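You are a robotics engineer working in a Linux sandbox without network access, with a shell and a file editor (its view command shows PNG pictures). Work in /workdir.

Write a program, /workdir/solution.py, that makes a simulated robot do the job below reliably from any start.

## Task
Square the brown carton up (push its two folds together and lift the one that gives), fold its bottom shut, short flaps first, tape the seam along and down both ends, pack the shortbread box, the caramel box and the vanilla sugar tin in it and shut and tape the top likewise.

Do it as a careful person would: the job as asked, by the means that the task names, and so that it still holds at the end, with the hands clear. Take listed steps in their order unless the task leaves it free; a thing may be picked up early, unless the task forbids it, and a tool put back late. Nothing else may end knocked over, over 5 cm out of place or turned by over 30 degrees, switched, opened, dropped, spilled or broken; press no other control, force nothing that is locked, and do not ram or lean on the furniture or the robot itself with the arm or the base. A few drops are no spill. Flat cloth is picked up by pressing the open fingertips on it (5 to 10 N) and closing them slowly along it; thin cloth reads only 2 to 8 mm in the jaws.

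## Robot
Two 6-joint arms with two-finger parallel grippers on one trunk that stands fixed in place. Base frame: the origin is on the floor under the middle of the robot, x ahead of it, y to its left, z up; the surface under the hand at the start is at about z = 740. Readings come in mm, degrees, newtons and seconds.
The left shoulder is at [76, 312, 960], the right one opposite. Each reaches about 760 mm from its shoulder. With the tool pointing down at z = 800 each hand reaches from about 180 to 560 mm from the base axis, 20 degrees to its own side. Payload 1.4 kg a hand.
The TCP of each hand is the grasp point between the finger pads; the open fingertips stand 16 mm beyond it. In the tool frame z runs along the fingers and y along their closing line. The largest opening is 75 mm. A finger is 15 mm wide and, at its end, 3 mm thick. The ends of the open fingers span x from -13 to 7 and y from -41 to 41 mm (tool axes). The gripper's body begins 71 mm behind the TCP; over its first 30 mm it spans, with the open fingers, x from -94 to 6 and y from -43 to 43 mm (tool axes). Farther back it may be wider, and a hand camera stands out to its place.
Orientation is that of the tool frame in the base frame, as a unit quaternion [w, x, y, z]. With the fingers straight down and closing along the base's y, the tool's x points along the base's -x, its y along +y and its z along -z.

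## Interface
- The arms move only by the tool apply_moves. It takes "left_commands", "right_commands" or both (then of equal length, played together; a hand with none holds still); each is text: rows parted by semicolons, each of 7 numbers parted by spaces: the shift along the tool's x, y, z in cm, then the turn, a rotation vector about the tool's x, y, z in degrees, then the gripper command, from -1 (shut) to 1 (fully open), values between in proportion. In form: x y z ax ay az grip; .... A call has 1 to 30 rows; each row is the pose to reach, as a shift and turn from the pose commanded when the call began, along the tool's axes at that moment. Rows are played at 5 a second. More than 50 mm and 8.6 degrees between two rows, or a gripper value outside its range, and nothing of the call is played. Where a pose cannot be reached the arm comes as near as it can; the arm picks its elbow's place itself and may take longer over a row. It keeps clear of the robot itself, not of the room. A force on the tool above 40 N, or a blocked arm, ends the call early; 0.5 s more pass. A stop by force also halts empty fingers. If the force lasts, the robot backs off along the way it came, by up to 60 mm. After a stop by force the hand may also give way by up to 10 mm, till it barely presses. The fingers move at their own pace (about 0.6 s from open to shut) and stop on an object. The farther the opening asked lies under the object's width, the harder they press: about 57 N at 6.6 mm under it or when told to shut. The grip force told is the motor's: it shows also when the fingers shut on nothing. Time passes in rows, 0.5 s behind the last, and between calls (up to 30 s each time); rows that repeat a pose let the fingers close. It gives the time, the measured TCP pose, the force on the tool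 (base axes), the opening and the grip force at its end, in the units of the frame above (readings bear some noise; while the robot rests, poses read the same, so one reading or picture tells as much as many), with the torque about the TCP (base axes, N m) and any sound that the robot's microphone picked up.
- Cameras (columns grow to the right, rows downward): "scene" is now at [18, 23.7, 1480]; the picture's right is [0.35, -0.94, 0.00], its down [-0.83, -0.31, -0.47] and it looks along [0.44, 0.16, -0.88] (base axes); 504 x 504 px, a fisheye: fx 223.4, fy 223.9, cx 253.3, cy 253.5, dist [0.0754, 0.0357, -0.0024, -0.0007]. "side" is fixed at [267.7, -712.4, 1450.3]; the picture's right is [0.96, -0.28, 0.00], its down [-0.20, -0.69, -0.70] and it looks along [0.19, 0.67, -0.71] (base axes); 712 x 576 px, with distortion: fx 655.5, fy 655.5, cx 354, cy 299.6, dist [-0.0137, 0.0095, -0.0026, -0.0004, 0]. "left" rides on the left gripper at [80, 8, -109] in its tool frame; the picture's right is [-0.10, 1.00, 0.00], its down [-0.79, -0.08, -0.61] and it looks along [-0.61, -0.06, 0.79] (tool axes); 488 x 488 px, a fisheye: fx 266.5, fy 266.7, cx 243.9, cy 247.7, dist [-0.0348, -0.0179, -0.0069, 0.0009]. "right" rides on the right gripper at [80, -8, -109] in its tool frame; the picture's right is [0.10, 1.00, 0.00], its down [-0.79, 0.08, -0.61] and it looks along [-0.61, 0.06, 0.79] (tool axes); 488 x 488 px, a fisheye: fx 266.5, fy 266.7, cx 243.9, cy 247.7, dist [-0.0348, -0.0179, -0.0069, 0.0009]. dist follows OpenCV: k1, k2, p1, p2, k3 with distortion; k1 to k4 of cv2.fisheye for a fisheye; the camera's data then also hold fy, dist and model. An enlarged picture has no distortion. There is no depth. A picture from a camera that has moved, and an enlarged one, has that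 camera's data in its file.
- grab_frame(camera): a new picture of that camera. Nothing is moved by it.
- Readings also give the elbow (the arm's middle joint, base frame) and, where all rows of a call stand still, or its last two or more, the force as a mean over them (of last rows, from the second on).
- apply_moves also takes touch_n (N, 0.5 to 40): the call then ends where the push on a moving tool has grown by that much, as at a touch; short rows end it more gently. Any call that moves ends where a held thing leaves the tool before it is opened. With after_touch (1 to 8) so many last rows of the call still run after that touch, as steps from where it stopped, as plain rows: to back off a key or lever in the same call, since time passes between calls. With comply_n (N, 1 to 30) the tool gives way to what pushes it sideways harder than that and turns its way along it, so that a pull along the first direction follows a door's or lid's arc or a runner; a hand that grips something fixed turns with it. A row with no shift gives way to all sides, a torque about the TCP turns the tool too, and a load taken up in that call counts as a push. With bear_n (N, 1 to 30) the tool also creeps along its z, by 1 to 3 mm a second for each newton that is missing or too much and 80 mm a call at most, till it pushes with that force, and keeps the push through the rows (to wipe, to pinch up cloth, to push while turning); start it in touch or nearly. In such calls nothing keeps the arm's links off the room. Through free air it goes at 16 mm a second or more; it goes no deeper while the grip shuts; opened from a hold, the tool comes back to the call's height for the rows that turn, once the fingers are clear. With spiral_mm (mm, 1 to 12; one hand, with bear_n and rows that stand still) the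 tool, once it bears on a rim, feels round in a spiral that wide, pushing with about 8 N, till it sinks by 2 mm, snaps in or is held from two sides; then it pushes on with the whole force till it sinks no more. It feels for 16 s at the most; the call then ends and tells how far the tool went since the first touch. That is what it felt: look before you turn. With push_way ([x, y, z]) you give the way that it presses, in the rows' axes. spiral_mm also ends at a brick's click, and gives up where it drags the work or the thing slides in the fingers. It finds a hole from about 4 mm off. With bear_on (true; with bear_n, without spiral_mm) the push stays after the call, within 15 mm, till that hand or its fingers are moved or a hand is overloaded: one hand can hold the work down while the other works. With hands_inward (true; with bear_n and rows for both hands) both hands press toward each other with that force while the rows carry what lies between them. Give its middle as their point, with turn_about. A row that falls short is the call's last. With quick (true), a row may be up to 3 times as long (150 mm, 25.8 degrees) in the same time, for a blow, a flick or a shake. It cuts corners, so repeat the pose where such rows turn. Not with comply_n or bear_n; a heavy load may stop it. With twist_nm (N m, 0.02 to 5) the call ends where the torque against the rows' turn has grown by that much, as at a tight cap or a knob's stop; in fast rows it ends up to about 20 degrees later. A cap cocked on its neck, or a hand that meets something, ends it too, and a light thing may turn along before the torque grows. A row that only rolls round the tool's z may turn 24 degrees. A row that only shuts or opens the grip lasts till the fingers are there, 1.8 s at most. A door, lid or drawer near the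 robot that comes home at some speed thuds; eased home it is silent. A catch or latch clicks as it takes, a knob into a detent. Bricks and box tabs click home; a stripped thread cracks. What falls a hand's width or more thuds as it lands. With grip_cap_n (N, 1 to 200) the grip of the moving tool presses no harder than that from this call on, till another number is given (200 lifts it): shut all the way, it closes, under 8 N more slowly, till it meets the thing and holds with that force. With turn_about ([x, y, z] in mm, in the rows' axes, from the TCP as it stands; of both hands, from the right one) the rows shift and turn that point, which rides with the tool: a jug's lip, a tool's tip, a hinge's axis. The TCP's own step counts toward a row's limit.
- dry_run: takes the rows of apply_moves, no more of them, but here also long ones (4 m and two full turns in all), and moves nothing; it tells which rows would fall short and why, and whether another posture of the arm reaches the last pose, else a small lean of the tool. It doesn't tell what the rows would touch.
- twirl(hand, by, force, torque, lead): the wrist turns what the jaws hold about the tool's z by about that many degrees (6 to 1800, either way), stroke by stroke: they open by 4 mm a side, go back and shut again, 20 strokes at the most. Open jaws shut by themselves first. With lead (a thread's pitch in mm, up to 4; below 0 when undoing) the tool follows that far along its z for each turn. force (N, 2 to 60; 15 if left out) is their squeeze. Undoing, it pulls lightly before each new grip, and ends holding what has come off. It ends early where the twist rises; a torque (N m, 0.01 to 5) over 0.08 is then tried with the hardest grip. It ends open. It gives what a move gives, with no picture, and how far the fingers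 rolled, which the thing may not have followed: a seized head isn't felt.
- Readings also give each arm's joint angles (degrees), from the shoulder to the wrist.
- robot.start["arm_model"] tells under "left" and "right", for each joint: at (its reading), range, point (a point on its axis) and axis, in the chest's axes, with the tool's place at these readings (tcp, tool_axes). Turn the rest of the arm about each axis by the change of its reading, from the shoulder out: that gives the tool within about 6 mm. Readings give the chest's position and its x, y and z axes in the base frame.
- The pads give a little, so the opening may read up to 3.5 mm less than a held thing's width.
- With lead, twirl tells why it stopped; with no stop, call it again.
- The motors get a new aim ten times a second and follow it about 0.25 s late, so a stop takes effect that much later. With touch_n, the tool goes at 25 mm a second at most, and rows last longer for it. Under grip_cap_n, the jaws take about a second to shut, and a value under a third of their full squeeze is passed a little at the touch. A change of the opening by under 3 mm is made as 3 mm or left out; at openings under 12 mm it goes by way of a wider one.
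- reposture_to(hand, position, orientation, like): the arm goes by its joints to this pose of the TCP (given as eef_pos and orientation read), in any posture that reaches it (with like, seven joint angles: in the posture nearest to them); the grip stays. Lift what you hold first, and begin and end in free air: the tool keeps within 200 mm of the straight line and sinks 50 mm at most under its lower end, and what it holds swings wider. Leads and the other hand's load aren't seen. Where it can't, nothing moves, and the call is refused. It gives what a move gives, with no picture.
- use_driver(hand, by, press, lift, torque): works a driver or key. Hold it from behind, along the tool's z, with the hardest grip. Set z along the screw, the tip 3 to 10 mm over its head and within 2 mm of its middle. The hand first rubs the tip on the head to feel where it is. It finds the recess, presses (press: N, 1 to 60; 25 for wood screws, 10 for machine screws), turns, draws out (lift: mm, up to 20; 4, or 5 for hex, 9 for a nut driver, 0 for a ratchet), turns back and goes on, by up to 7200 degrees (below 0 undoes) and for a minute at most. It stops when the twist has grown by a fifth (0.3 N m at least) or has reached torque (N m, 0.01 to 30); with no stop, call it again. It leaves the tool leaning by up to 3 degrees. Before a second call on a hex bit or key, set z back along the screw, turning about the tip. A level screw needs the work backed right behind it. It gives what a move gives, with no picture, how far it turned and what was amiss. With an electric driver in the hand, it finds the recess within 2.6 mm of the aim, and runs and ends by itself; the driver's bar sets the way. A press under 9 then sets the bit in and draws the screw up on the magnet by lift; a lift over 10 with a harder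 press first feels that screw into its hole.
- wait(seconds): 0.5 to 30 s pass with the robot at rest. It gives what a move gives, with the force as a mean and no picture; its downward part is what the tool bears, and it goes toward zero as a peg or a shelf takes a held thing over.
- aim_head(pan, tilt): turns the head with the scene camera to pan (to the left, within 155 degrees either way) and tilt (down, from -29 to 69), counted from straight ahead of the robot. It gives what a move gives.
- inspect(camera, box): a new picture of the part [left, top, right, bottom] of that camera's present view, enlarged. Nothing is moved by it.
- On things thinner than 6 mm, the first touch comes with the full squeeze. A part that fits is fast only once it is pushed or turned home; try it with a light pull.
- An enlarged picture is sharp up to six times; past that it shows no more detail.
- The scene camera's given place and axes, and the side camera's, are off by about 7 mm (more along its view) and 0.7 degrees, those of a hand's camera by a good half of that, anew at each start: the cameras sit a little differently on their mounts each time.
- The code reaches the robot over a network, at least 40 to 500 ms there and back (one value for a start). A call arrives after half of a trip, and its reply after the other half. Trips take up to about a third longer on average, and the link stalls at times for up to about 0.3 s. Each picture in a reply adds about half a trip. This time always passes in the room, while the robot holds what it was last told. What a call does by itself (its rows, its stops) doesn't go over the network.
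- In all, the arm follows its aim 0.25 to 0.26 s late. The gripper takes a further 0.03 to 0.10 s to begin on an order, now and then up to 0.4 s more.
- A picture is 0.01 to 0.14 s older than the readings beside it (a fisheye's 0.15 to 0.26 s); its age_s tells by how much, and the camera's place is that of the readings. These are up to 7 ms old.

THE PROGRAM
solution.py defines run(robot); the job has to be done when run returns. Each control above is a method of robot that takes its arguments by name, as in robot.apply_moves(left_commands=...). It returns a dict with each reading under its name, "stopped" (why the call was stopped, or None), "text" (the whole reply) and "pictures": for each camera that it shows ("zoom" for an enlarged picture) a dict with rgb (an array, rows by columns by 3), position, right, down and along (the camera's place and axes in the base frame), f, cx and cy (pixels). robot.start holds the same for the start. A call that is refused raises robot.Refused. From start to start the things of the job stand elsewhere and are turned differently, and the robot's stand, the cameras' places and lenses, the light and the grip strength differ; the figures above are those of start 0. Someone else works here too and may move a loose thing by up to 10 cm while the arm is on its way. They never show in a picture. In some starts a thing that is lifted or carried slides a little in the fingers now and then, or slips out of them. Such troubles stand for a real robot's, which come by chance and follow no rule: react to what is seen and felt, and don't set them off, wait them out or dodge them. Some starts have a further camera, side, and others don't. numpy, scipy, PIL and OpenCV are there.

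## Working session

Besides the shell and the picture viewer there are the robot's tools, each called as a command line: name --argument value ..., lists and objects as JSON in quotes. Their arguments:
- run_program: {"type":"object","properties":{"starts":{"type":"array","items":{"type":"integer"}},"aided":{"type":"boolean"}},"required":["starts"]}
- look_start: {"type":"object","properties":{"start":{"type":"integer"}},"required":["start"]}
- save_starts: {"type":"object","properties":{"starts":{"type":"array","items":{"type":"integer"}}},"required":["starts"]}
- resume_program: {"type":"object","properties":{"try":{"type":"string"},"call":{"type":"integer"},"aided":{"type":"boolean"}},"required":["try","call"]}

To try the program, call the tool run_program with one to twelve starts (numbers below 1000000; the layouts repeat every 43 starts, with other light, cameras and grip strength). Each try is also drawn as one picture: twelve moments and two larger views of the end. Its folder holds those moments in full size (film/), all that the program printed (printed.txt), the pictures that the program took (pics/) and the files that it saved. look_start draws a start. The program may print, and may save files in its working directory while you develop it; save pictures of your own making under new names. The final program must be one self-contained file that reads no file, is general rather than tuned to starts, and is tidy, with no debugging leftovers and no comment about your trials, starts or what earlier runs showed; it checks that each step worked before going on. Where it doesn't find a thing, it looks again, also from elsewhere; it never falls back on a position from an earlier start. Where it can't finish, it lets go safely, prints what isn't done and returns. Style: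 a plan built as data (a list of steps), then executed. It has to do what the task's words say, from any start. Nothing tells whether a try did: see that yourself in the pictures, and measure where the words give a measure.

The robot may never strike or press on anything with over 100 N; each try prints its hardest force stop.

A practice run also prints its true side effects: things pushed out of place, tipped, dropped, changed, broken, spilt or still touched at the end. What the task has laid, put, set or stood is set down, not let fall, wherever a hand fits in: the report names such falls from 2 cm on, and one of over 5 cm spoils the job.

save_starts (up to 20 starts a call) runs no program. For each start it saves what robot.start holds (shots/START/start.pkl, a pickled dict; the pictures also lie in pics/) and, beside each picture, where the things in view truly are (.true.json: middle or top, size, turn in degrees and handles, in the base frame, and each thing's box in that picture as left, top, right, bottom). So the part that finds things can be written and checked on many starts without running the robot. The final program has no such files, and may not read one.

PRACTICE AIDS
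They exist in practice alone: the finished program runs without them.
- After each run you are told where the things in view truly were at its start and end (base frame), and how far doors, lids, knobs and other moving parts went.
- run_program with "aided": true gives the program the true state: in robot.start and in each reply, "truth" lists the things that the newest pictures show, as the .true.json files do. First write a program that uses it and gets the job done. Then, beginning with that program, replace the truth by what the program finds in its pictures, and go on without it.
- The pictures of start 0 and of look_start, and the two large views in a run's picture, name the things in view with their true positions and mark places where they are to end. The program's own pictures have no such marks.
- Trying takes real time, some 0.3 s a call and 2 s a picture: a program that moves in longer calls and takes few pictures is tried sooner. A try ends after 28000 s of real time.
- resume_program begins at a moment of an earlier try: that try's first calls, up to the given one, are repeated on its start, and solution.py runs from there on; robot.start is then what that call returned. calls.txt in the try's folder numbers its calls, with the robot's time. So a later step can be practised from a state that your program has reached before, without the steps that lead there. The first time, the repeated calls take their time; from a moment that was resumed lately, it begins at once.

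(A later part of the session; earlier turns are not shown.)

resume_program --try "080_start0" --call 196 --aided true

```text
start 0: the program ran to its end; ended at 620 s after 36 calls; force stops 0; side effects: parcel gun is still touched; picture: runs/081_start0/film.png
truly, at the start (base frame, mm): brown carton middle [430.0, -99.0, 742.0], turned -92.0 degrees; shortbread box middle [607.0, 149.0, 769.0], turned 58.0 degrees; brown carton inside top [385.0, -97.0, 818.0], turned -92.0 degrees; caramel box middle [517.0, 203.0, 766.0], turned 62.0 degrees; vanilla sugar tin middle [431.0, 266.0, 768.0], turned 66.0 degrees; brown carton front bottom flap middle [341.0, -95.0, 742.0], turned to 0.0 degrees (shut 90.0, open 0.0); brown carton left bottom flap middle [346.0, -60.0, 748.0], turned to 0.0 degrees (shut 90.0, open 0.0); brown carton back bottom flap middle [334.0, -245.0, 751.0], turned to 0.0 degrees (shut 90.0, open 0.0); brown carton left wall middle [431.0, -64.0, 748.0], turned to 2.0 degrees (shut 90.0, open 0.0); brown carton right bottom flap middle [337.0, -280.0, 744.0], turned to -0.0 degrees (shut 90.0, open 0.0); brown carton back wall middle [423.0, -249.0, 751.0], turned to 178.0 degrees (shut 90.0, open 0.0); brown carton right wall middle [421.0, -284.0, 744.0], turned to 2.0 degrees (shut 90.0, open 0.0); brown carton left top flap middle [516.0, -67.0, 748.0], turned to 0.0 degrees (shut 90.0, open 0.0); brown carton front top flap middle [518.0, -103.0, 742.0], turned to 0.0 degrees (shut 90.0, open 0.0); brown carton back top flap middle [512.0, -252.0, 751.0], turned to 0.0 degrees (shut 90.0, open 0.0); brown carton right top flap middle [506.0, -287.0, 744.0], turned to -0.0 degrees (shut 90.0, open 0.0)
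truly, at the end (base frame, mm): brown carton middle [344.0, -183.0, 866.0], turned -70.0 degrees; shortbread box middle [607.0, 149.0, 769.0], turned 58.0 degrees; brown carton inside top [416.0, -156.0, 911.0], turned -70.0 degrees; caramel box middle [517.0, 203.0, 766.0], turned 62.0 degrees; vanilla sugar tin middle [431.0, 266.0, 768.0], turned 66.0 degrees; red tape gun middle [361.0, 20.0, 1038.0], turned -66.0 degrees; brown carton left bottom flap middle [391.0, -87.0, 913.0], turned to 90.0 degrees (shut 90.0, open 0.0); brown carton left wall middle [377.0, -51.0, 866.0], turned to 90.0 degrees (shut 90.0, open 0.0); brown carton back bottom flap middle [453.0, -143.0, 917.0], turned to 90.3 degrees (shut 90.0, open 0.0); brown carton back wall middle [488.0, -129.0, 866.0], turned to 90.0 degrees (shut 90.0, open 0.0); brown carton front bottom flap middle [380.0, -170.0, 917.0], turned to 90.2 degrees (shut 90.0, open 0.0); brown carton left top flap middle [377.0, -51.0, 782.0], turned to -0.0 degrees (shut 90.0, open 0.0); brown carton right bottom flap middle [442.0, -225.0, 913.0], turned to 90.0 degrees (shut 90.0, open 0.0); brown carton back top flap middle [488.0, -130.0, 778.0], turned to 1.2 degrees (shut 90.0, open 0.0); brown carton right wall middle [456.0, -261.0, 866.0], turned to 90.0 degrees (shut 90.0, open 0.0); brown carton front top flap middle [345.0, -183.0, 778.0], turned to 1.0 degrees (shut 90.0, open 0.0)
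truly, parts that move: brown carton front bottom flap turns from 90 (shut) to 0 (open) degrees: 0 at the start, 0 to 90.3 on the way, 90.2 at the end; brown carton left bottom flap turns from 90 (shut) to 0 (open) degrees: 0 at the start, 0 to 90.1 on the way, 90 at the end; brown carton back bottom flap turns from 90 (shut) to 0 (open) degrees: 0 at the start, -8 to 90.3 on the way, 90.3 at the end; brown carton left wall turns from 90 (shut) to 0 (open) degrees: 2 at the start, 2 to 90.4 on the way, 90 at the end; brown carton right bottom flap turns from 90 (shut) to 0 (open) degrees: -0 at the start, -0 to 90.1 on the way, 90 at the end; brown carton back wall turns from 90 (shut) to 0 (open) degrees: 178 at the start, 89.6 to 178 on the way, 90 at the end; brown carton right wall turns from 90 (shut) to 0 (open) degrees: 2 at the start, 2 to 90.4 on the way, 90 at the end; brown carton left top flap turns from 90 (shut) to 0 (open) degrees: 0 at the start, 0 to 0 on the way, -0 at the end
  see carton (418 -158 111) sc 0.41 k0 
  plan taping ('4', (15, (60, 0), (225, 92, 48, -25)))
  see carton (419 -158 111) sc 0.41 k0 
  see carton (419 -158 111) sc 0.38 k0 err (2.1 -0.5 0.4)
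 <held> c(1 79 -50) y-69 t90 bb=90 fb=90 lb=90 rb=90 lw=90 
up 4
 <> c(1 79 -50) y-69 t90 bb=90 fb=90 lb=90 rb=90 lw=90 
dc(1 -1 -2) rot(-0 0 -0) droller(1 -2 -2)
ck begun 214
along 8
 <> c(1 79 -50) y-69 t90 bb=90 fb=90 lb=90 rb=90 lw=90 
dc(2 -2 -2) rot(0 -1 -0) droller(2 -3 1)
   ! 221 left hand out of reach, approached as far as the arm can: row 22 (row 22: the arm would meet the other arm; short by 13.0 mm and 2
   ! 222 left hand out of reach, approached as far as the arm can: row 2 (row 2: the arm would meet the other arm; short by 10.0 mm and 0.0
ck pinned 222
   ! 225 right hand out of reach, approached as far as the arm can: row 1 (row 1: the arm would meet the other arm; short by 4.0 mm and 3.0
down 0 []
 <> c(0 78 -50) y-70 t90 bb=90 fb=90 lb=90 rb=90 lw=90 
dc(1 -3 -1) rot(0 -1 0) droller(1 -3 2)
   ! 230 right hand out of reach, approached as far as the arm can: row 2 (row 2: the arm would meet the other arm; short by 12.0 mm and 2.
[]
 <> c(2 79 -50) y-70 t90 bb=90 fb=90 lb=90 rb=90 lw=90
```

```bash
cd /workdir/dev; ./sheet.py last -6: 3 520; cat ../runs/081_start0/calls.txt | tail -14
```

```text
/workdir/runs/081_start0 6 (1560, 1040)
218 599.8 s apply_moves
219 600.6 s apply_moves
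220 600.7 s grab_frame
221 608.0 s apply_moves
222 609.1 s apply_moves
223 614.1 s wait
224 614.2 s grab_frame
225 615.4 s apply_moves
226 618.0 s apply_moves
227 618.1 s grab_frame
228 618.3 s grab_frame
229 618.4 s inspect
230 619.5 s apply_moves
231 619.6 s inspect
```

View /tmp/a.png

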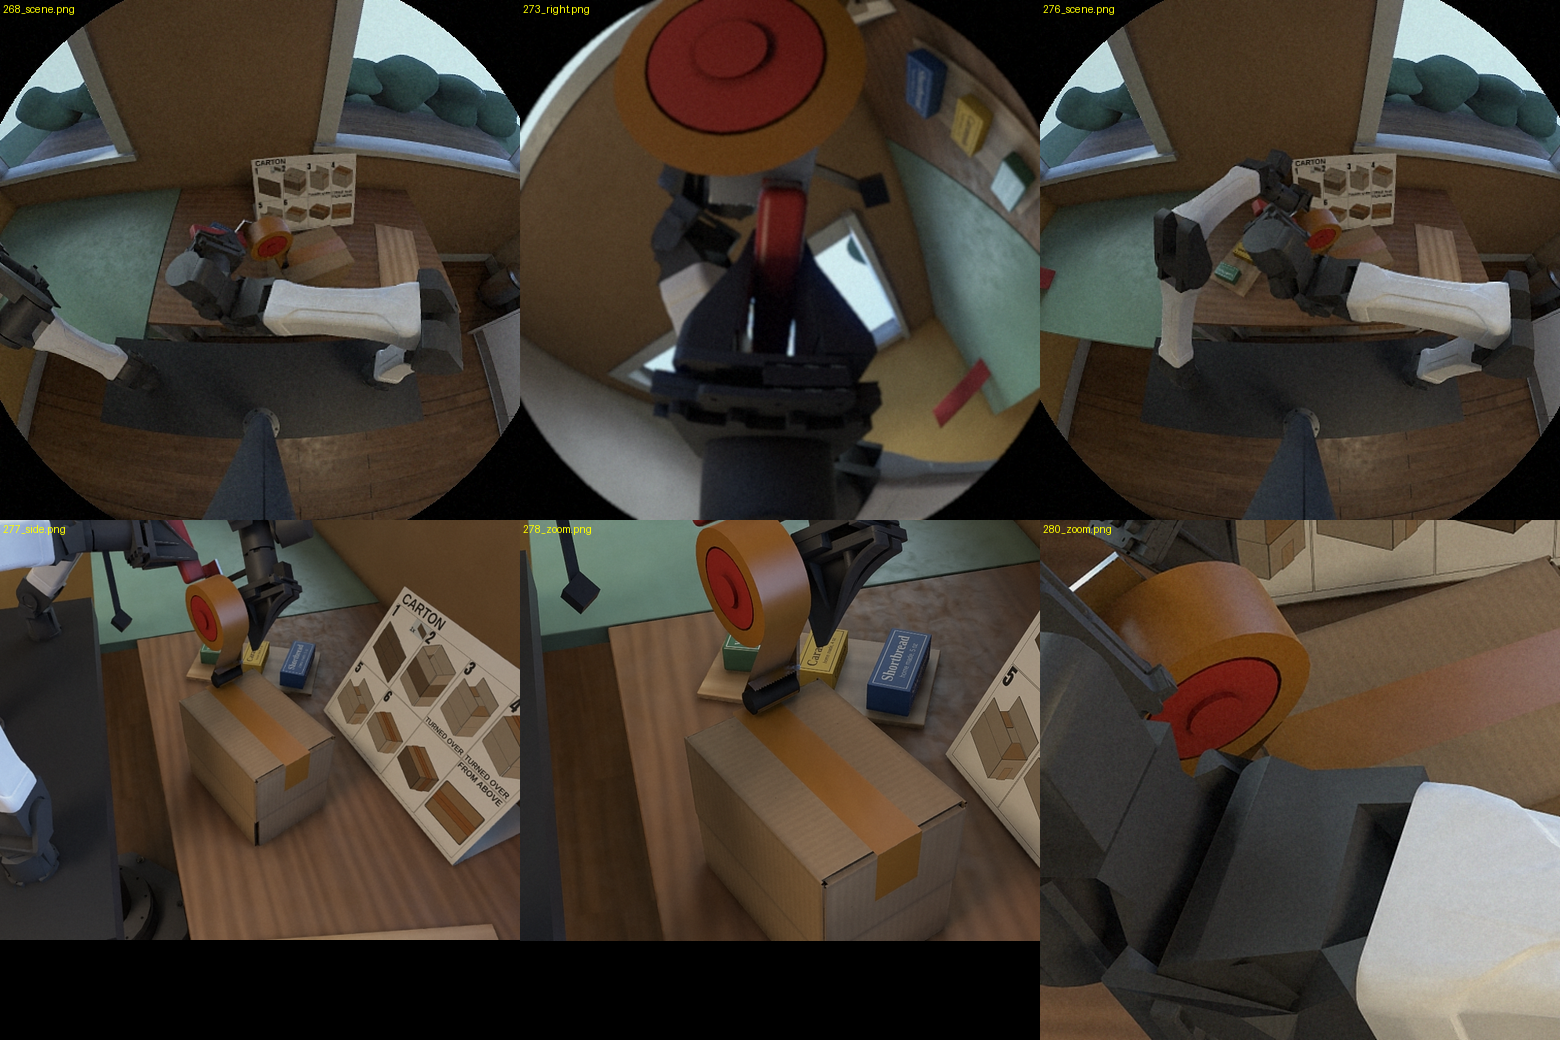

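```bash
cd /workdir/dev; ls; wc -l *.py; cat mk.sh; cat parts.txt; cat base.py
```

```text
base.py
bench.py
cache
calib.py
dbg.py
dbg0.py
e.py
job.py
lay.py
lib.py
lint.py
mk.sh
mkworld.py
off.py
old
parts.txt
plan.py
pr.sh
rig.py
see.py
sheet.py
strokes.py
t.py
t2.py
tcal.py
things.py
   319 base.py
   146 bench.py
   181 calib.py
   118 dbg.py
     1 dbg0.py
     6 e.py
   238 job.py
    25 lay.py
    42 lib.py
    13 lint.py
    11 mkworld.py
    28 off.py
   226 plan.py
   221 rig.py
   130 see.py
    22 sheet.py
   274 strokes.py
     9 t.py
     9 t2.py
    17 tcal.py
    66 things.py
  2102 total
#!/bin/bash
# usage: mk.sh exp.py [run[_start] checkpoint] -> builds ../solution.py from the parts
cd /workdir/dev
cat base.py rig.py $(cat parts.txt 2>/dev/null) dbg.py > ../solution.py
if [ -n "$2" ]; then r=${2%_*}; s='*'; [[ $2 == *_* ]] && s=${2#*_}; d=$(ls -d /workdir/runs/$(printf %03d $r)_start$s); f=$(find $d -name ck_$3.txt | head -1); echo "RESUME = $(cat $f)" >> ../solution.py; echo "try $(basename $d) call $(grep -o "^{'calls':[0-9]*" $f | cut -d: -f2)"; fi
cat $1 >> ../solution.py && python3 lint.py
calib.py see.py things.py strokes.py bench.py plan.py job.py
import math
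import re
from collections import namedtuple
from itertools import product

import cv2
import numpy as np
from scipy import ndimage, optimize
from scipy.spatial.transform import Rotation

X, Y, Z = np.eye(3)
HANDS = ("left", "right")
SIGN = {"left": 1.0, "right": -1.0}


# ---------------------------------------------------------------- geometry

def vec(*v):
    return np.array(v, float)


def unit(v):
    v = np.asarray(v, float)
    return v / np.linalg.norm(v)


def cross(a, b):
    return vec(a[1] * b[2] - a[2] * b[1], a[2] * b[0] - a[0] * b[2], a[0] * b[1] - a[1] * b[0])


def sin(degrees):
    return math.sin(math.radians(degrees))


def cos(degrees):
    return math.cos(math.radians(degrees))


def turn(axis, degrees):
    return cv2.Rodrigues(unit(axis) * math.radians(degrees))[0]


def rotvec(matrix):
    return np.degrees(Rotation.from_matrix(matrix).as_rotvec())


def from_rotvec(v):
    return Rotation.from_rotvec(np.radians(v)).as_matrix()


def wrap(degrees, period=360.0):
    return (degrees + period / 2) % period - period / 2


def aim(z, x):
    """Tool axes with the fingers along z and the camera's side towards x."""
    z = unit(z)
    x = unit(np.asarray(x, float) - z * np.dot(x, z))
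    return np.array([x, cross(z, x), z]).T


DOWN, FORWARD = aim(-Z, -X), aim(X, -Z)


class Pose:
    """A rigid frame: origin p (mm) and axes R (columns)."""

    def __init__(self, p=(0, 0, 0), R=np.eye(3)):
        self.p, self.R = np.array(p, float), np.array(R, float)

    def __mul__(self, other):
        return Pose(self.p + self.R @ other.p, self.R @ other.R)

    def inv(self):
        return Pose(-self.R.T @ self.p, self.R.T)

    def at(self, *point):
        return np.asarray(point[0] if len(point) == 1 else point, float) @ self.R.T + self.p

    def local(self, point):
        return (np.asarray(point, float) - self.p) @ self.R

    def moved(self, shift):
        return Pose(self.p + shift, self.R)

    def along(self, *shift):
        return Pose(self.at(*shift), self.R)

    def turned(self, axis, degrees, about=None):
        about = self.p if about is None else np.asarray(about, float)
        R = turn(axis, degrees)
        return Pose(about + R @ (self.p - about), R @ self.R)

    def blend(self, other, t):
        return Pose(self.p + t * (other.p - self.p), from_rotvec(t * rotvec(other.R @ self.R.T)) @ self.R)

    def gap(self, other):
        return np.linalg.norm(other.p - self.p), np.linalg.norm(rotvec(other.R @ self.R.T))

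    @property
    def yaw(self):
        return math.degrees(math.atan2(self.R[1, 0], self.R[0, 0]))

    def __repr__(self):
        return "[%.1f %.1f %.1f | x %.2f %.2f %.2f | z %.2f %.2f %.2f]" % (*self.p, *self.R[:, 0], *self.R[:, 2])


def flat_pose(x, y, z, yaw):
    return Pose((x, y, z), turn(Z, yaw))


# ---------------------------------------------------------------- arm model

UPPER_ARM, FOREARM, WRIST, HAND, TCP_OFFSET = 264.0, (245.0, 60.0), 74.0, 166.3, 44.0
TIP = 16.0
STIFFNESS, LEAD = vec(80, 80, 80, 10, 10, 10), 100.0
JOINT_RANGE = np.array([[-148, 173], [-88, 118], [2, 175], [-88, 88], [2, 178], [-118, 118]], float)


def arm_base(hand):
    return vec(60.0, 300.0 * SIGN[hand], 960.0)


def joints_for(hand, pose):
    """The six joint angles that give a tool pose, or None when it is too far."""
    x, z = pose.R[:, 0], pose.R[:, 2]
    wrist = pose.p - TCP_OFFSET * x - HAND * z - arm_base(hand)
    heading = math.atan2(wrist[1], wrist[0])
    out = vec(math.cos(heading), math.sin(heading), 0)
    side = cross(Z, out)
    pitch = math.atan2(-z[2], z @ out)
    r = wrist @ out - WRIST * math.cos(pitch) - 20.0
    h = wrist[2] + WRIST * math.sin(pitch)
    lower = math.hypot(*FOREARM)
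    cosine = (r * r + h * h - UPPER_ARM ** 2 - lower ** 2) / (2 * UPPER_ARM * lower)
    if abs(cosine) > 1:
        return None
    bend = math.acos(cosine)
    q2 = math.atan2(r, h) - math.atan2(lower * math.sin(bend), UPPER_ARM + lower * cosine)
    q3 = bend + math.atan2(FOREARM[1], FOREARM[0])
    q4 = pitch - (q2 + q3 - math.pi / 2)
    q5 = math.asin(np.clip(z @ side, -1, 1))
    level_x = -out * math.sin(pitch) - Z * math.cos(pitch)
    q6 = math.atan2(cross(level_x, x) @ z, level_x @ x)
    s = SIGN[hand]
    q = np.degrees([-s * heading, q2, q3, q4, math.pi / 2 + s * q5, -s * q6])
    q[3] = wrap(q[3])
    return q


def arm_chain(hand, q):
    """A point on each joint's axis, these axes, and the tool's pose."""
    s = SIGN[hand]
    R = turn(Z, -s * q[0])
    pitch_axis = R[:, 1]
    shoulder = arm_base(hand) + R @ vec(20, 0, 0)
    R = R @ turn(Y, q[1])
    elbow = shoulder + R @ vec(0, 0, UPPER_ARM)
    R = R @ turn(Y, q[2] - 90)
    wrist = elbow + R @ vec(FOREARM[0], 0, FOREARM[1])
    R = R @ turn(Y, q[3])
    swivel, swivel_axis = wrist + R @ vec(WRIST, 0, 0), s * R[:, 2]
    R = R @ turn(Z, s * (q[4] - 90)) @ turn(X, -s * q[5])
    return (np.array([arm_base(hand), shoulder, elbow, wrist, swivel, swivel]),
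            np.array([-s * Z, pitch_axis, pitch_axis, pitch_axis, swivel_axis, -s * R[:, 0]]),
            Pose(swivel + R @ vec(HAND, 0, -TCP_OFFSET), R @ FORWARD))


def tool_at(hand, q):
    return arm_chain(hand, q)[2]


def torques(hand, q, force, point):
    """The joint torques (N m) with which a point of the tool exerts a force."""
    points, axes, _ = arm_chain(hand, q)
    return np.cross(axes, point - points) @ force / 1000


def pressing(hand, pose, force, point):
    """The command under which the soft arm rests at a pose while a point of it exerts a force.

    The command leads the tool by a limited way only, or the arm would count as blocked.
    """
    q = joints_for(hand, pose)
    if q is None:
        return pose
    give = np.degrees(torques(hand, q, force, point) / STIFFNESS)
    return tool_at(hand, q + give * LEAD / max(LEAD, pose.gap(tool_at(hand, q + give))[0]))


def margin(hand, pose):
    """Degrees left to the nearest joint limit; below zero the pose is out of reach."""
    q = joints_for(hand, pose)
    if q is None:
        return -90.0
    return min(np.min(q - JOINT_RANGE[:, 0]), np.min(JOINT_RANGE[:, 1] - q), q[2] - 22.0)


# ---------------------------------------------------------------- room taken by the arms

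TABLE = 740.0
STAND = Pose((0, 0, 790)), vec(172, 407, 107)


def hand_balls(opening):
    """Balls (x, y, z, radius) in the tool frame that cover the gripper and its camera, from the tips on."""
    finger = np.array([(0, 2, 11, 6), (-2, 4, 0, 8), (-8, 7, -14, 13), (-20, 10, -32, 18), (-5, 12, -50, 14),
                       (-40, 12, -48, 18), (-75, 12, -62, 20)]) + vec(0, opening / 2, 0, 0)
    half = np.vstack([finger, [(x, 25, -88, 20) for x in (-12, -44, -76)]])
    return np.vstack([np.hstack([half, half * vec(1, -1, 1, 1)]).reshape(-1, 4),
                      [(-44, 0, -120, 38), (-44, 0, -166, 40), (15, 0, -125, 16), (45, 0, -128, 16), (80, 0, -120, 27)]])


def arm_balls(hand, q, balls):
    """Centres and radii of the balls that cover the whole arm, for many postures at once."""
    q = np.radians(np.atleast_2d(q))
    s = SIGN[hand]

    def about(axis, angles):
        return Rotation.from_rotvec(angles[:, None] * axis).as_matrix()

    R = about(Z, -s * q[:, 0])
    shoulder = arm_base(hand) + R @ vec(20, 0, 0)
    R = R @ about(Y, q[:, 1])
    elbow = shoulder + R @ vec(0, 0, UPPER_ARM)
    R = R @ about(Y, q[:, 2] - math.pi / 2)
    knuckle, wrist = (elbow + R @ vec(along, 0, FOREARM[1]) for along in (40, FOREARM[0]))
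    R = R @ about(Y, q[:, 3])
    swivel, motor = (wrist + R @ vec(WRIST, 0, up) for up in (0, 62))
    R = R @ about(Z, s * (q[:, 4] - math.pi / 2)) @ about(X, -s * q[:, 5])
    on_tool = vec(HAND, 0, -TCP_OFFSET) + balls[:, :3] @ FORWARD.T
    spans = (shoulder, elbow, 4), (knuckle, wrist, 6), (swivel, motor, 2)
    links = [np.linspace(a, b, n, axis=1) for a, b, n in spans]
    centres = np.concatenate([swivel[:, None] + np.einsum("nij,kj->nki", R, on_tool), *links], axis=1)
    return centres, np.r_[balls[:, 3], np.full(12, 44.0)]


def box_distance(points, frame, half):
    q = np.abs(frame.local(points)) - half
    return np.linalg.norm(np.maximum(q, 0), axis=-1) + np.minimum(q.max(-1), 0)


def panel_distance(points, corner, u, v):
    a, b = (np.clip((points - corner) @ side / (side @ side), 0, 1)[..., None] for side in (u, v))
    return np.linalg.norm(points - corner - a * u - b * v, axis=-1)


def clearance(arm, boxes=(), other_arm=None):
    """The least distance from an arm to the table, the robot's stand, the boxes and the other arm."""
    centres, radii = arm
    near = np.minimum(centres[..., 2] - TABLE, np.linalg.norm(centres[..., :2], axis=-1) - 45.0)
    for frame, half in (STAND, *boxes):
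        near = np.minimum(near, box_distance(centres, frame, half))
    if other_arm is not None:
        for centre, radius in zip(other_arm[0][0], other_arm[1]):
            near = np.minimum(near, np.linalg.norm(centres - centre, axis=-1) - radius)
    return (near - radii).min(-1)


# ---------------------------------------------------------------- cameras

class View:
    """A picture with its camera: projects points and casts rays."""

    def __init__(self, data):
        self.rgb = data["rgb"]
        self.pose = Pose(data["position"], np.column_stack([data["right"], data["down"], data["along"]]))
        self.f = vec(data["f"], data.get("fy", data["f"]))
        self.c = vec(data["cx"], data["cy"])
        self.k = np.array(data["dist"], float) if data.get("model") == "fisheye" else None
        self.clear = np.ones(self.rgb.shape[:2], np.uint8)

    def hide(self, centres, radii):
        """Notes the parts of the picture that balls cover."""
        depths = self.pose.local(centres)[:, 2]
        for (u, v), radius, depth in zip(self.project(centres), radii, depths):
            if depth > radius + 20:
                cv2.circle(self.clear, (int(u), int(v)), int(self.f[0] * (radius + 2) / depth), 0, -1)

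    def bent(self, angle):
        a2 = angle * angle
        return angle * (1 + a2 * (self.k[0] + a2 * (self.k[1] + a2 * (self.k[2] + a2 * self.k[3]))))

    def project(self, points):
        q = self.pose.local(points)
        if self.k is None:
            return q[..., :2] / np.maximum(q[..., 2:], 1e-6) * self.f + self.c
        r = np.maximum(np.linalg.norm(q[..., :2], axis=-1, keepdims=True), 1e-9)
        return q[..., :2] / r * self.bent(np.minimum(np.arctan2(r, q[..., 2:]), 1.5)) * self.f + self.c

    def rays(self, pixels):
        d = (np.asarray(pixels, float) - self.c) / self.f
        if self.k is None:
            q = np.concatenate([d, np.ones(d.shape[:-1] + (1,))], -1)
            q /= np.linalg.norm(q, axis=-1, keepdims=True)
        else:
            r = np.maximum(np.linalg.norm(d, axis=-1, keepdims=True), 1e-9)
            table = np.linspace(0, 1.5, 300)
            angle = np.interp(r, self.bent(table), table)
            q = np.concatenate([d / r * np.sin(angle), np.cos(angle)], -1)
        return q @ self.pose.R.T

    def on_level(self, pixels, z):
        d = self.rays(pixels)
        return self.pose.p + d * ((z - self.pose.p[2]) / d[..., 2:])

    def shows(self, points):
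        uv = self.project(points)
        return np.all((uv > 2) & (uv < vec(*self.rgb.shape[1::-1]) - 3), axis=-1)

    def sample(self, points, image=None):
        uv = self.project(points).astype(np.float32)
        image = self.rgb if image is None else image
        return cv2.remap(image, uv[..., 0], uv[..., 1], cv2.INTER_LINEAR, borderMode=cv2.BORDER_REPLICATE)


def level_grid(xs, ys, z, pitch):
    x, y = np.meshgrid(np.arange(*xs, pitch), np.arange(*ys, pitch), indexing="ij")
    return np.stack([x, y, np.full(x.shape, z)], -1)
```

```bash
cd /workdir/dev; cat rig.py; cat dbg.py; cat e.py
```

```text
# ---------------------------------------------------------------- motion

class Trouble(Exception):
    """A step did not work out."""


Key = namedtuple("Key", "pose force point", defaults=(None, None))
Key.__doc__ = "A tool pose at which a point of the tool (the fingertip, if none is given) exerts a force."


def other(hand):
    return "left" if hand == "right" else "right"


def tip_at(point, R):
    return Pose(point - TIP * R[:, 2], R)


def aim_of(hand, key):
    """The pose to command for a pose or a key."""
    if isinstance(key, Pose) or key.force is None:
        return key if isinstance(key, Pose) else key.pose
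    return pressing(hand, key.pose, key.force, key.pose.at(0, 0, TIP) if key.point is None else key.point)


class Rig:
    """The robot, moved by true poses in the base frame."""

    def __init__(self, robot):
        self.robot = robot
        self.now = dict(robot.start)
        self.bias, self.head_fix, self.head = {h: Bias(h) for h in HANDS}, Pose(), None
        self.told = {h: self.read(h) for h in HANDS}
        self.sent = {h: self.pose(h) for h in HANDS}
        self.jaw = {h: min(1.0, self.opening(h) / 37.5 - 1) for h in HANDS}
        self.carried = {h: np.zeros((0, 4)) for h in HANDS}
        self.load = {h: None for h in HANDS}
        self.adrift = {h: False for h in HANDS}
        self.boxes = {}
        self.heard = []
        self.dice = np.random.default_rng(0)

    def call(self, name, **arguments):
        reply = getattr(self.robot, name)(**arguments)
        self.now.update(reply)
        self.heard += [word.strip() for row in reply["text"].splitlines() if row.startswith("heard:")
                       for word in row[6:].split(",")]
        return reply

    def read(self, hand):
        w, x, y, z = self.now[hand + "_orientation"]
        return Pose(self.now[hand + "_eef_pos"], Rotation.from_quat([x, y, z, w]).as_matrix())

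    def pose(self, hand):
        return self.bias[hand].true(self.read(hand))

    def tip(self, hand):
        return self.pose(hand).at(0, 0, TIP)

    def force(self, hand):
        return np.array(self.now[hand + "_contact_force"], float)

    def opening(self, hand):
        return self.now[hand + "_opening"]

    def adopt(self, biases, head_fix):
        self.bias, self.head_fix = biases, head_fix
        self.sent = {h: biases[h].true(self.told[h]) for h in HANDS}

    def correct(self, hand, shift):
        """Takes the hand to lie by a shift off where it was thought to be."""
        self.bias[hand].base = self.bias[hand].base.moved(shift)
        self.sent[hand] = self.sent[hand].moved(shift)

    def look(self, point=None, radius=None):
        """The head's whole picture, or an enlarged one of the room around a point."""
        if point is None:
            view = self.head = View(self.call("grab_frame", camera="scene")["pictures"]["scene"])
        else:
            half = radius * self.head.f[0] / np.linalg.norm(point - self.head.pose.p)
            middle = np.clip(self.head.project(point), half, vec(*self.head.clear.shape[::-1]) - half)
            box = [int(v) for v in (*(middle - half), *(middle + half))]
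            view = View(self.call("inspect", camera="scene", box=box)["pictures"]["zoom"])
        view.pose = self.head_fix * view.pose
        for hand in HANDS:
            centres, radii = self.arm(hand)
            view.hide(centres[0], radii)
        return view

    def snapshot(self, hand):
        """A hand camera's picture, with the camera's place as told."""
        self.call("wait", seconds=0.5)
        return View(self.call("grab_frame", camera=hand)["pictures"][hand])

    def glance(self, hand):
        """A hand camera's picture, with the camera's true place and the gripper left out."""
        view = self.snapshot(hand)
        view.pose = self.bias[hand].camera(self.read(hand), view.pose)
        balls = hand_balls(self.opening(hand))[:20]
        view.hide(self.pose(hand).at(balls[:, :3]), balls[:, 3])
        return view

    def command(self, hand, pose):
        """What the motors are told, so that the tool and its load come to a pose."""
        if self.load[hand] is not None:
            weight, point = self.load[hand]
            pose = pressing(hand, pose, weight * Z, pose.at(point))
        return self.bias[hand].read(pose)

    def play(self, rows, **options):
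        """Plays equally long lists of poses, one for each hand. Tells why it stopped early."""
        for first in range(0, len(next(iter(rows.values()))), 30):
            told = {h: [self.command(h, pose) for pose in poses[first:first + 30]] for h, poses in rows.items()}
            commands = {h + "_commands": "; ".join(
                "%.3f %.3f %.3f %.3f %.3f %.3f %.3f" % (*(step.p / 10), *rotvec(step.R), self.jaw[h])
                for step in (self.told[h].inv() * pose for pose in poses)) for h, poses in told.items()}
            reply = self.call("apply_moves", **commands, **options)
            stopped = reply["stopped"]
            short = [float(mm) for mm in re.findall(r"short by ([\d.]+) mm", reply["text"])]
            if max(short, default=0) > 15:
                stopped = stopped or "out of reach"
            for hand, poses in rows.items():
                self.adrift[hand] |= bool(stopped or short)
                self.told[hand] = self.read(hand) if stopped else told[hand][-1]
                self.sent[hand] = self.pose(hand) if stopped else poses[first:first + 30][-1]
            if stopped:
                return stopped
        return None

    def move(self, ways, step=20.0, swing=5.0, hold=0, **options):
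        """Straight lines through poses or keys; the hands reach their n-th ones together."""
        rows, at = {h: [] for h in ways}, {h: self.sent[h] for h in ways}
        for i in range(max(map(len, ways.values()))):
            goal = {h: aim_of(h, way[min(i, len(way) - 1)]) for h, way in ways.items()}
            n = max(1, math.ceil(np.max([np.divide(at[h].gap(goal[h]), (step, swing)) for h in ways]) - 1e-6))
            for h in ways:
                rows[h] += [at[h].blend(goal[h], (k + 1) / n) for k in range(n)]
            at = goal
        stopped = self.play({h: r + r[-1:] * hold for h, r in rows.items()}, **options)
        if stopped and "touch_n" not in options:
            raise Trouble("a move was stopped: %s" % stopped)
        return stopped

    def go(self, hand, *way, **options):
        return self.move({hand: way}, **options)

    def set_jaws(self, width, *hands):
        """The opening that the hands take up during their next move."""
        for hand in hands:
            self.jaw[hand] = float(np.clip(width / 37.5 - 1, -1, 1))

    def grip(self, hand, width, rows=4, **options):
        self.set_jaws(width, hand)
        self.play({hand: [self.sent[hand]] * rows}, **options)
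        return self.opening(hand)

    def arm(self, hand, q=None):
        opening = max(self.opening(hand), 37.5 * (self.jaw[hand] + 1))
        balls = np.vstack([hand_balls(opening), self.carried[hand]])
        return arm_balls(hand, joints_for(hand, self.pose(hand)) if q is None else q, balls)

    def route(self, hand, start, goal, wanted=30.0):
        """Postures from start to goal that keep clear of what is known to stand around."""
        neighbour = self.arm(other(hand))

        def room(q):
            return clearance(self.arm(hand, q), self.boxes.values(), neighbour)

        def ways(bends):
            return np.clip(start + (goal - start) * t + humps @ bends, *(JOINT_RANGE + (5, -5)).T)

        t = np.linspace(0, 1, 25)[:, None]
        ends = np.minimum(room(np.array([start, goal])) - 3.0, wanted)
        weights = vec(3, 3, 2.5, 2, 1.5, 1)
        humps = np.hstack([np.sin(math.pi * t), np.sin(2 * math.pi * t) / 2, np.sin(3 * math.pi * t) / 3])
        need = np.minimum(wanted, np.minimum(ends[0] + 200 * t[:, 0], ends[1] + 200 * (1 - t[:, 0])))
        best, spread = np.zeros((3, 6)), 0.0
        for attempt in range(20):
            bends = best + spread * self.dice.normal(size=(60 if spread else 1, 3, 6))
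            bends[0] = best
            q = ways(bends)
            lack = np.maximum(need - room(q.reshape(-1, 6)).reshape(len(q), -1), 0)
            cost = 10 * lack.sum(1) + np.linalg.norm(np.diff(q, axis=1) * weights, axis=-1).sum(1)
            k = np.argmin(cost)
            best, spread = bends[k], 18.0 * 0.9 ** attempt
            if lack[k].max() < 1.0 and attempt % 5 == 0:
                break
        if lack[k].max() > 15.0:
            raise Trouble("no free way for the %s arm" % hand)
        return q[k]

    def travel(self, hand, goal):
        """Takes a hand through free air to a pose."""
        if margin(hand, goal) < 0:
            raise Trouble("out of the %s arm's reach" % hand)
        if np.all(np.array(self.sent[hand].gap(goal)) < 1.0):
            return
        way = self.route(hand, joints_for(hand, self.sent[hand]), joints_for(hand, goal))
        fine = np.column_stack([np.interp(np.linspace(0, 24, 241), np.arange(25), column) for column in way.T])
        poses = [tool_at(hand, q) for q in fine] + [goal]
        rows, last = [], self.sent[hand]
        for pose, following in zip(poses, poses[1:]):
            if np.any(np.array(last.gap(following)) > (36.0, 7.0)):
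                rows.append(pose)
                last = pose
        if self.play({hand: rows + [goal]}):
            raise Trouble("the %s arm was stopped on its way" % hand)
        if self.adrift[hand]:
            self.anchor(hand)

    def anchor(self, hand):
        """Gives the motors their aim outright: after a move that fell short it is known only roughly."""
        x, y, z, w = Rotation.from_matrix(self.told[hand].R).as_quat()
        try:
            self.call("reposture_to", hand=hand, position=self.told[hand].p.tolist(), orientation=[w, x, y, z],
                      like=list(self.now[hand + "_joint angles"]))
            self.adrift[hand] = False
        except self.robot.Refused:
            pass


# ======================= dev only
np.set_printoptions(precision=1, suppress=True, linewidth=200)
TRUTH = {}; CALLS=[0]; FRAME=[Pose()]
def fm(v,n=0): return '('+' '.join('%.*f'%(n,x) for x in v)+')'
_call=Rig.call
def _counted(self,name,**a):
    r=_call(self,name,**a); CALLS[0]+=1
    for t in r.get('truth') or []: TRUTH[t['name'].replace('brown carton ', '').replace('brown ','')] = t
    if r.get('stopped') and 'touch_n' not in a: print('   !stop',CALLS[0],str(r['stopped'])[:70]); show(self,'',st=True)
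    for l in r['text'].split('\n'):
        if any(w in l for w in ('out of reach','leant','slid','slip','left the')) or l.startswith('heard') and set(l[6:].replace(',',' ').split())-{'rip'}: print('   !',CALLS[0],l[:130])
    return r
Rig.call=_counted
def show(rig, tag='', hands=HANDS, st=False):
    s = '%-7s' % (tag,); F=FRAME[0]
    for h in hands:
        p = rig.pose(h)
        s += ' %s%s F%s' % (h[0].upper(), fm(F.local(p.at(0,0,16))), fm(rig.force(h)@F.R))
        if 0.3<rig.opening(h)<74: s+=' o%.1f'%rig.opening(h)
    print(s, end='' if st else '\n')
    if st: state('',keys=st)
def state(tag='', keys=True):
    T=TRUTH; s = ' <%s> ' % tag
    if 'carton' in T: s += 'c%s y%.0f t%s ' % (fm(FRAME[0].local(T['carton']['centre'])), T['carton']['yaw'], T['carton']['tilt'])
    for k in sorted(T, key=lambda k: k.split()[::-1]):
        if 'now' in T[k]:
            n=''.join(w[0] for w in k.split()[:2])
            if (keys is True and (abs(T[k]['now'])>2 and n not in('bw','rw') or n=='lw')) or (keys is not True and n in keys): s += '%s=%.0f ' % (n, T[k]['now'])
    print(s)
def ctruth():
    """middle of the walls; x toward the left wall, y toward the back wall"""
    g=lambda n:vec(*TRUTH[n]['centre'])
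    l,r=g('left wall'),g('right wall'); c=(l+r)/2; x=unit(l-r); y=g('back wall')-g('carton'); y=unit(y-x*(x@y))
    return Pose(c,np.column_stack([x,y,np.cross(x,y)]))
def gtruth():
    g=TRUTH['red tape gun']; c=vec(*g['centre']); h=vec(*g['handles'][0])-c
    return flat_pose(*c, math.degrees(math.atan2(-h[1],-h[0]))-10.4)
SIDE=[None]
def side(rig,point,size):
    if SIDE[0] is None:
        try: SIDE[0]=View(rig.call('grab_frame',camera='side')['pictures']['side'])
        except Exception: SIDE[0]=False
    v=SIDE[0]
    if not v: return
    uv=v.project(np.array(point,float)); r=size/2*v.f[0]/np.linalg.norm(point-v.pose.p)
    rig.call('inspect',camera='side',box=[int(a) for a in (max(0,uv[0]-r*1.23),max(0,uv[1]-r),min(712,uv[0]+r*1.23),min(576,uv[1]+r))])
def ck(job,name):
    import pickle,base64,io,zlib
    rig=job.rig; keep=rig.robot,rig.now; rig.robot=rig.now=None
    if rig.head is not None: rig.head.rgb=None
    G=globals()
    class P(pickle.Pickler):
        def persistent_id(self,o): return o.__name__ if isinstance(o,type) and G.get(o.__name__) is o and o.__module__==__name__ else None
    b=io.BytesIO(); P(b).dump((CALLS[0],FRAME[0],job)); rig.robot,rig.now=keep
    open('ck_%s.txt'%name,'w').write("{'calls':%d,'data':%r}"%(CALLS[0],base64.b64encode(zlib.compress(b.getvalue())).decode())); print('ck',name,CALLS[0])
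def boot(robot):
    import pickle,base64,io,zlib
    if 'RESUME' not in globals(): return Job(robot)
    G=globals()
    class U(pickle.Unpickler):
        def persistent_load(self,n): return G[n]
    CALLS[0],FRAME[0],old=U(io.BytesIO(zlib.decompress(base64.b64decode(RESUME['data'])))).load()
    job=Job(robot)
    for new,o in ((job.rig,old.rig),(job.bench,old.bench),(job,old)):
        new.__dict__.update({k:v for k,v in o.__dict__.items() if k not in('rig','bench','robot','now')})
    return job
def struth(H):
    c=ctruth(); x=c.R[:,0]*(1 if c.R[1,0]>0 else -1)
    return flat_pose(*c.p[:2],740+H,math.degrees(math.atan2(x[1],x[0])))
_find=Bench.find; _fit=fit; SC=[]; QUIET=[False]
def fit(*a,**k):
    r=_fit(*a,**k); SC.append(r[0]); return r
def _f(self,name,shapes,guess,shift,swing,needed,hand=None):
    SC.clear(); P,k=_find(self,name,shapes,guess,shift,swing,needed,hand); T=None
    try:
        if name=='carton': T=struth(self.height)
        elif 'carton' in name:
            c=TRUTH['carton']; T=flat_pose(*c['centre'][:2],740,wrap(c['yaw']+90,180))
            if 'flat' in name: T=T.along(0,-75,0)
        elif name=='tape gun': T=gtruth()
        elif name in TRUTH: T=flat_pose(*TRUTH[name]['centre'],TRUTH[name]['yaw'])
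    except KeyError: pass
    if not QUIET[0] or len(SC)>len(shapes): print('  see %s %s sc %.2f%s k%d'%(name[:9],fm([*P.p[:2],P.yaw]),max(SC[-len(shapes):]),' (retry %.2f)'%max(SC[:len(shapes)]) if len(SC)>len(shapes) else '',k), '' if T is None else 'err '+fm([*(P.p-T.p)[:2],wrap(P.yaw-T.yaw,180)],1))
    return P,k
Bench.find=_f
def spy(cls,name):
    f=getattr(cls,name); depth=spy.depth
    def g(self,*a,**k):
        depth[0]+=1
        try: r=f(self,*a,**k)
        finally: depth[0]-=1
        if depth[0]==0 and not QUIET[0]: print('  plan',name,str(('%.0f'%r[0],r[1]) if isinstance(r,tuple) else r).replace(' | z 0.00 0.00 1.00',''))
        return r
    setattr(cls,name,g)
spy.depth=[0]
for n in('folding','taping','sealing_place','overturning','clamping','raising','shifting','parking'): spy(Planner,n)
def tip_angle():
    c=ctruth(); return c
def cstate(tag=''):
    c=ctruth(); x=c.R[:,0]; f=cross(x,Z); print('   <%s> mid%s head %.0f roll %.0f ang %.0f lw %.0f'%(tag,fm(c.p),math.degrees(math.atan2(x[1],x[0])),math.degrees(math.asin(x[2])),math.degrees(math.atan2(c.R[:,1]@f,c.R[2,1])),TRUTH['left wall']['now']))

def gun_err(job):
    """true gun in the frame of the believed gun: centre shift, dip and yaw of the handle"""
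    g=TRUTH['red tape gun']; P=job.rig.pose('right')*job.grip.inv()
    c=P.local(g['centre']); h=unit(P.local(g['handles'][0])-c); h0=unit((-93,-17,0))
    R=Rotation.align_vectors([h],[h0])[0].as_matrix()
    return 'dc%s rot%s droller%s'%(fm(c),fm(rotvec(R)),fm(Pose(c,R).at(GUN_ROLLER)-GUN_ROLLER))
def trace_fold(job,side,keys,hand,n=2):
    rig=job.rig; C=job.bench.carton; H=hinge(C,side); out=[]
    name={0:'left',1:'front',2:'right',3:'back'}
    if job.bench.height!=TALL: name={0:'right',1:'front',2:'left',3:'back'}
    name=name[side]+(' bottom flap' if job.bench.height==TALL else ' top flap')
    c0=vec(*TRUTH['carton']['centre'])
    for k in keys[1:]:
        rig.go(hand,k,step=7); rig.look()
        print('   want%s tip%s F%s flap %.0f slid%s'%(fm(H.local(k.pose.at(0,0,16))),fm(H.local(rig.tip(hand))),fm(rig.force(hand)@H.R),TRUTH[name]['now'],fm((TRUTH['carton']['centre']-c0)@H.R)))
def run(robot):
    job=boot(robot); rig,b,P=job.rig,job.bench,job.planner
    job.hold_gun(gun_grip(15))
    job.tape(); C=b.carton
    side(rig,C.at(60,0,0),400)
    rig.go('right',*tape_stroke(C,job.grip,((150,-50,58,0,0),(170,-10,58,0,0)))); print(rig.heard); rig.look(C.at(100,0,-30),150); state()
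```

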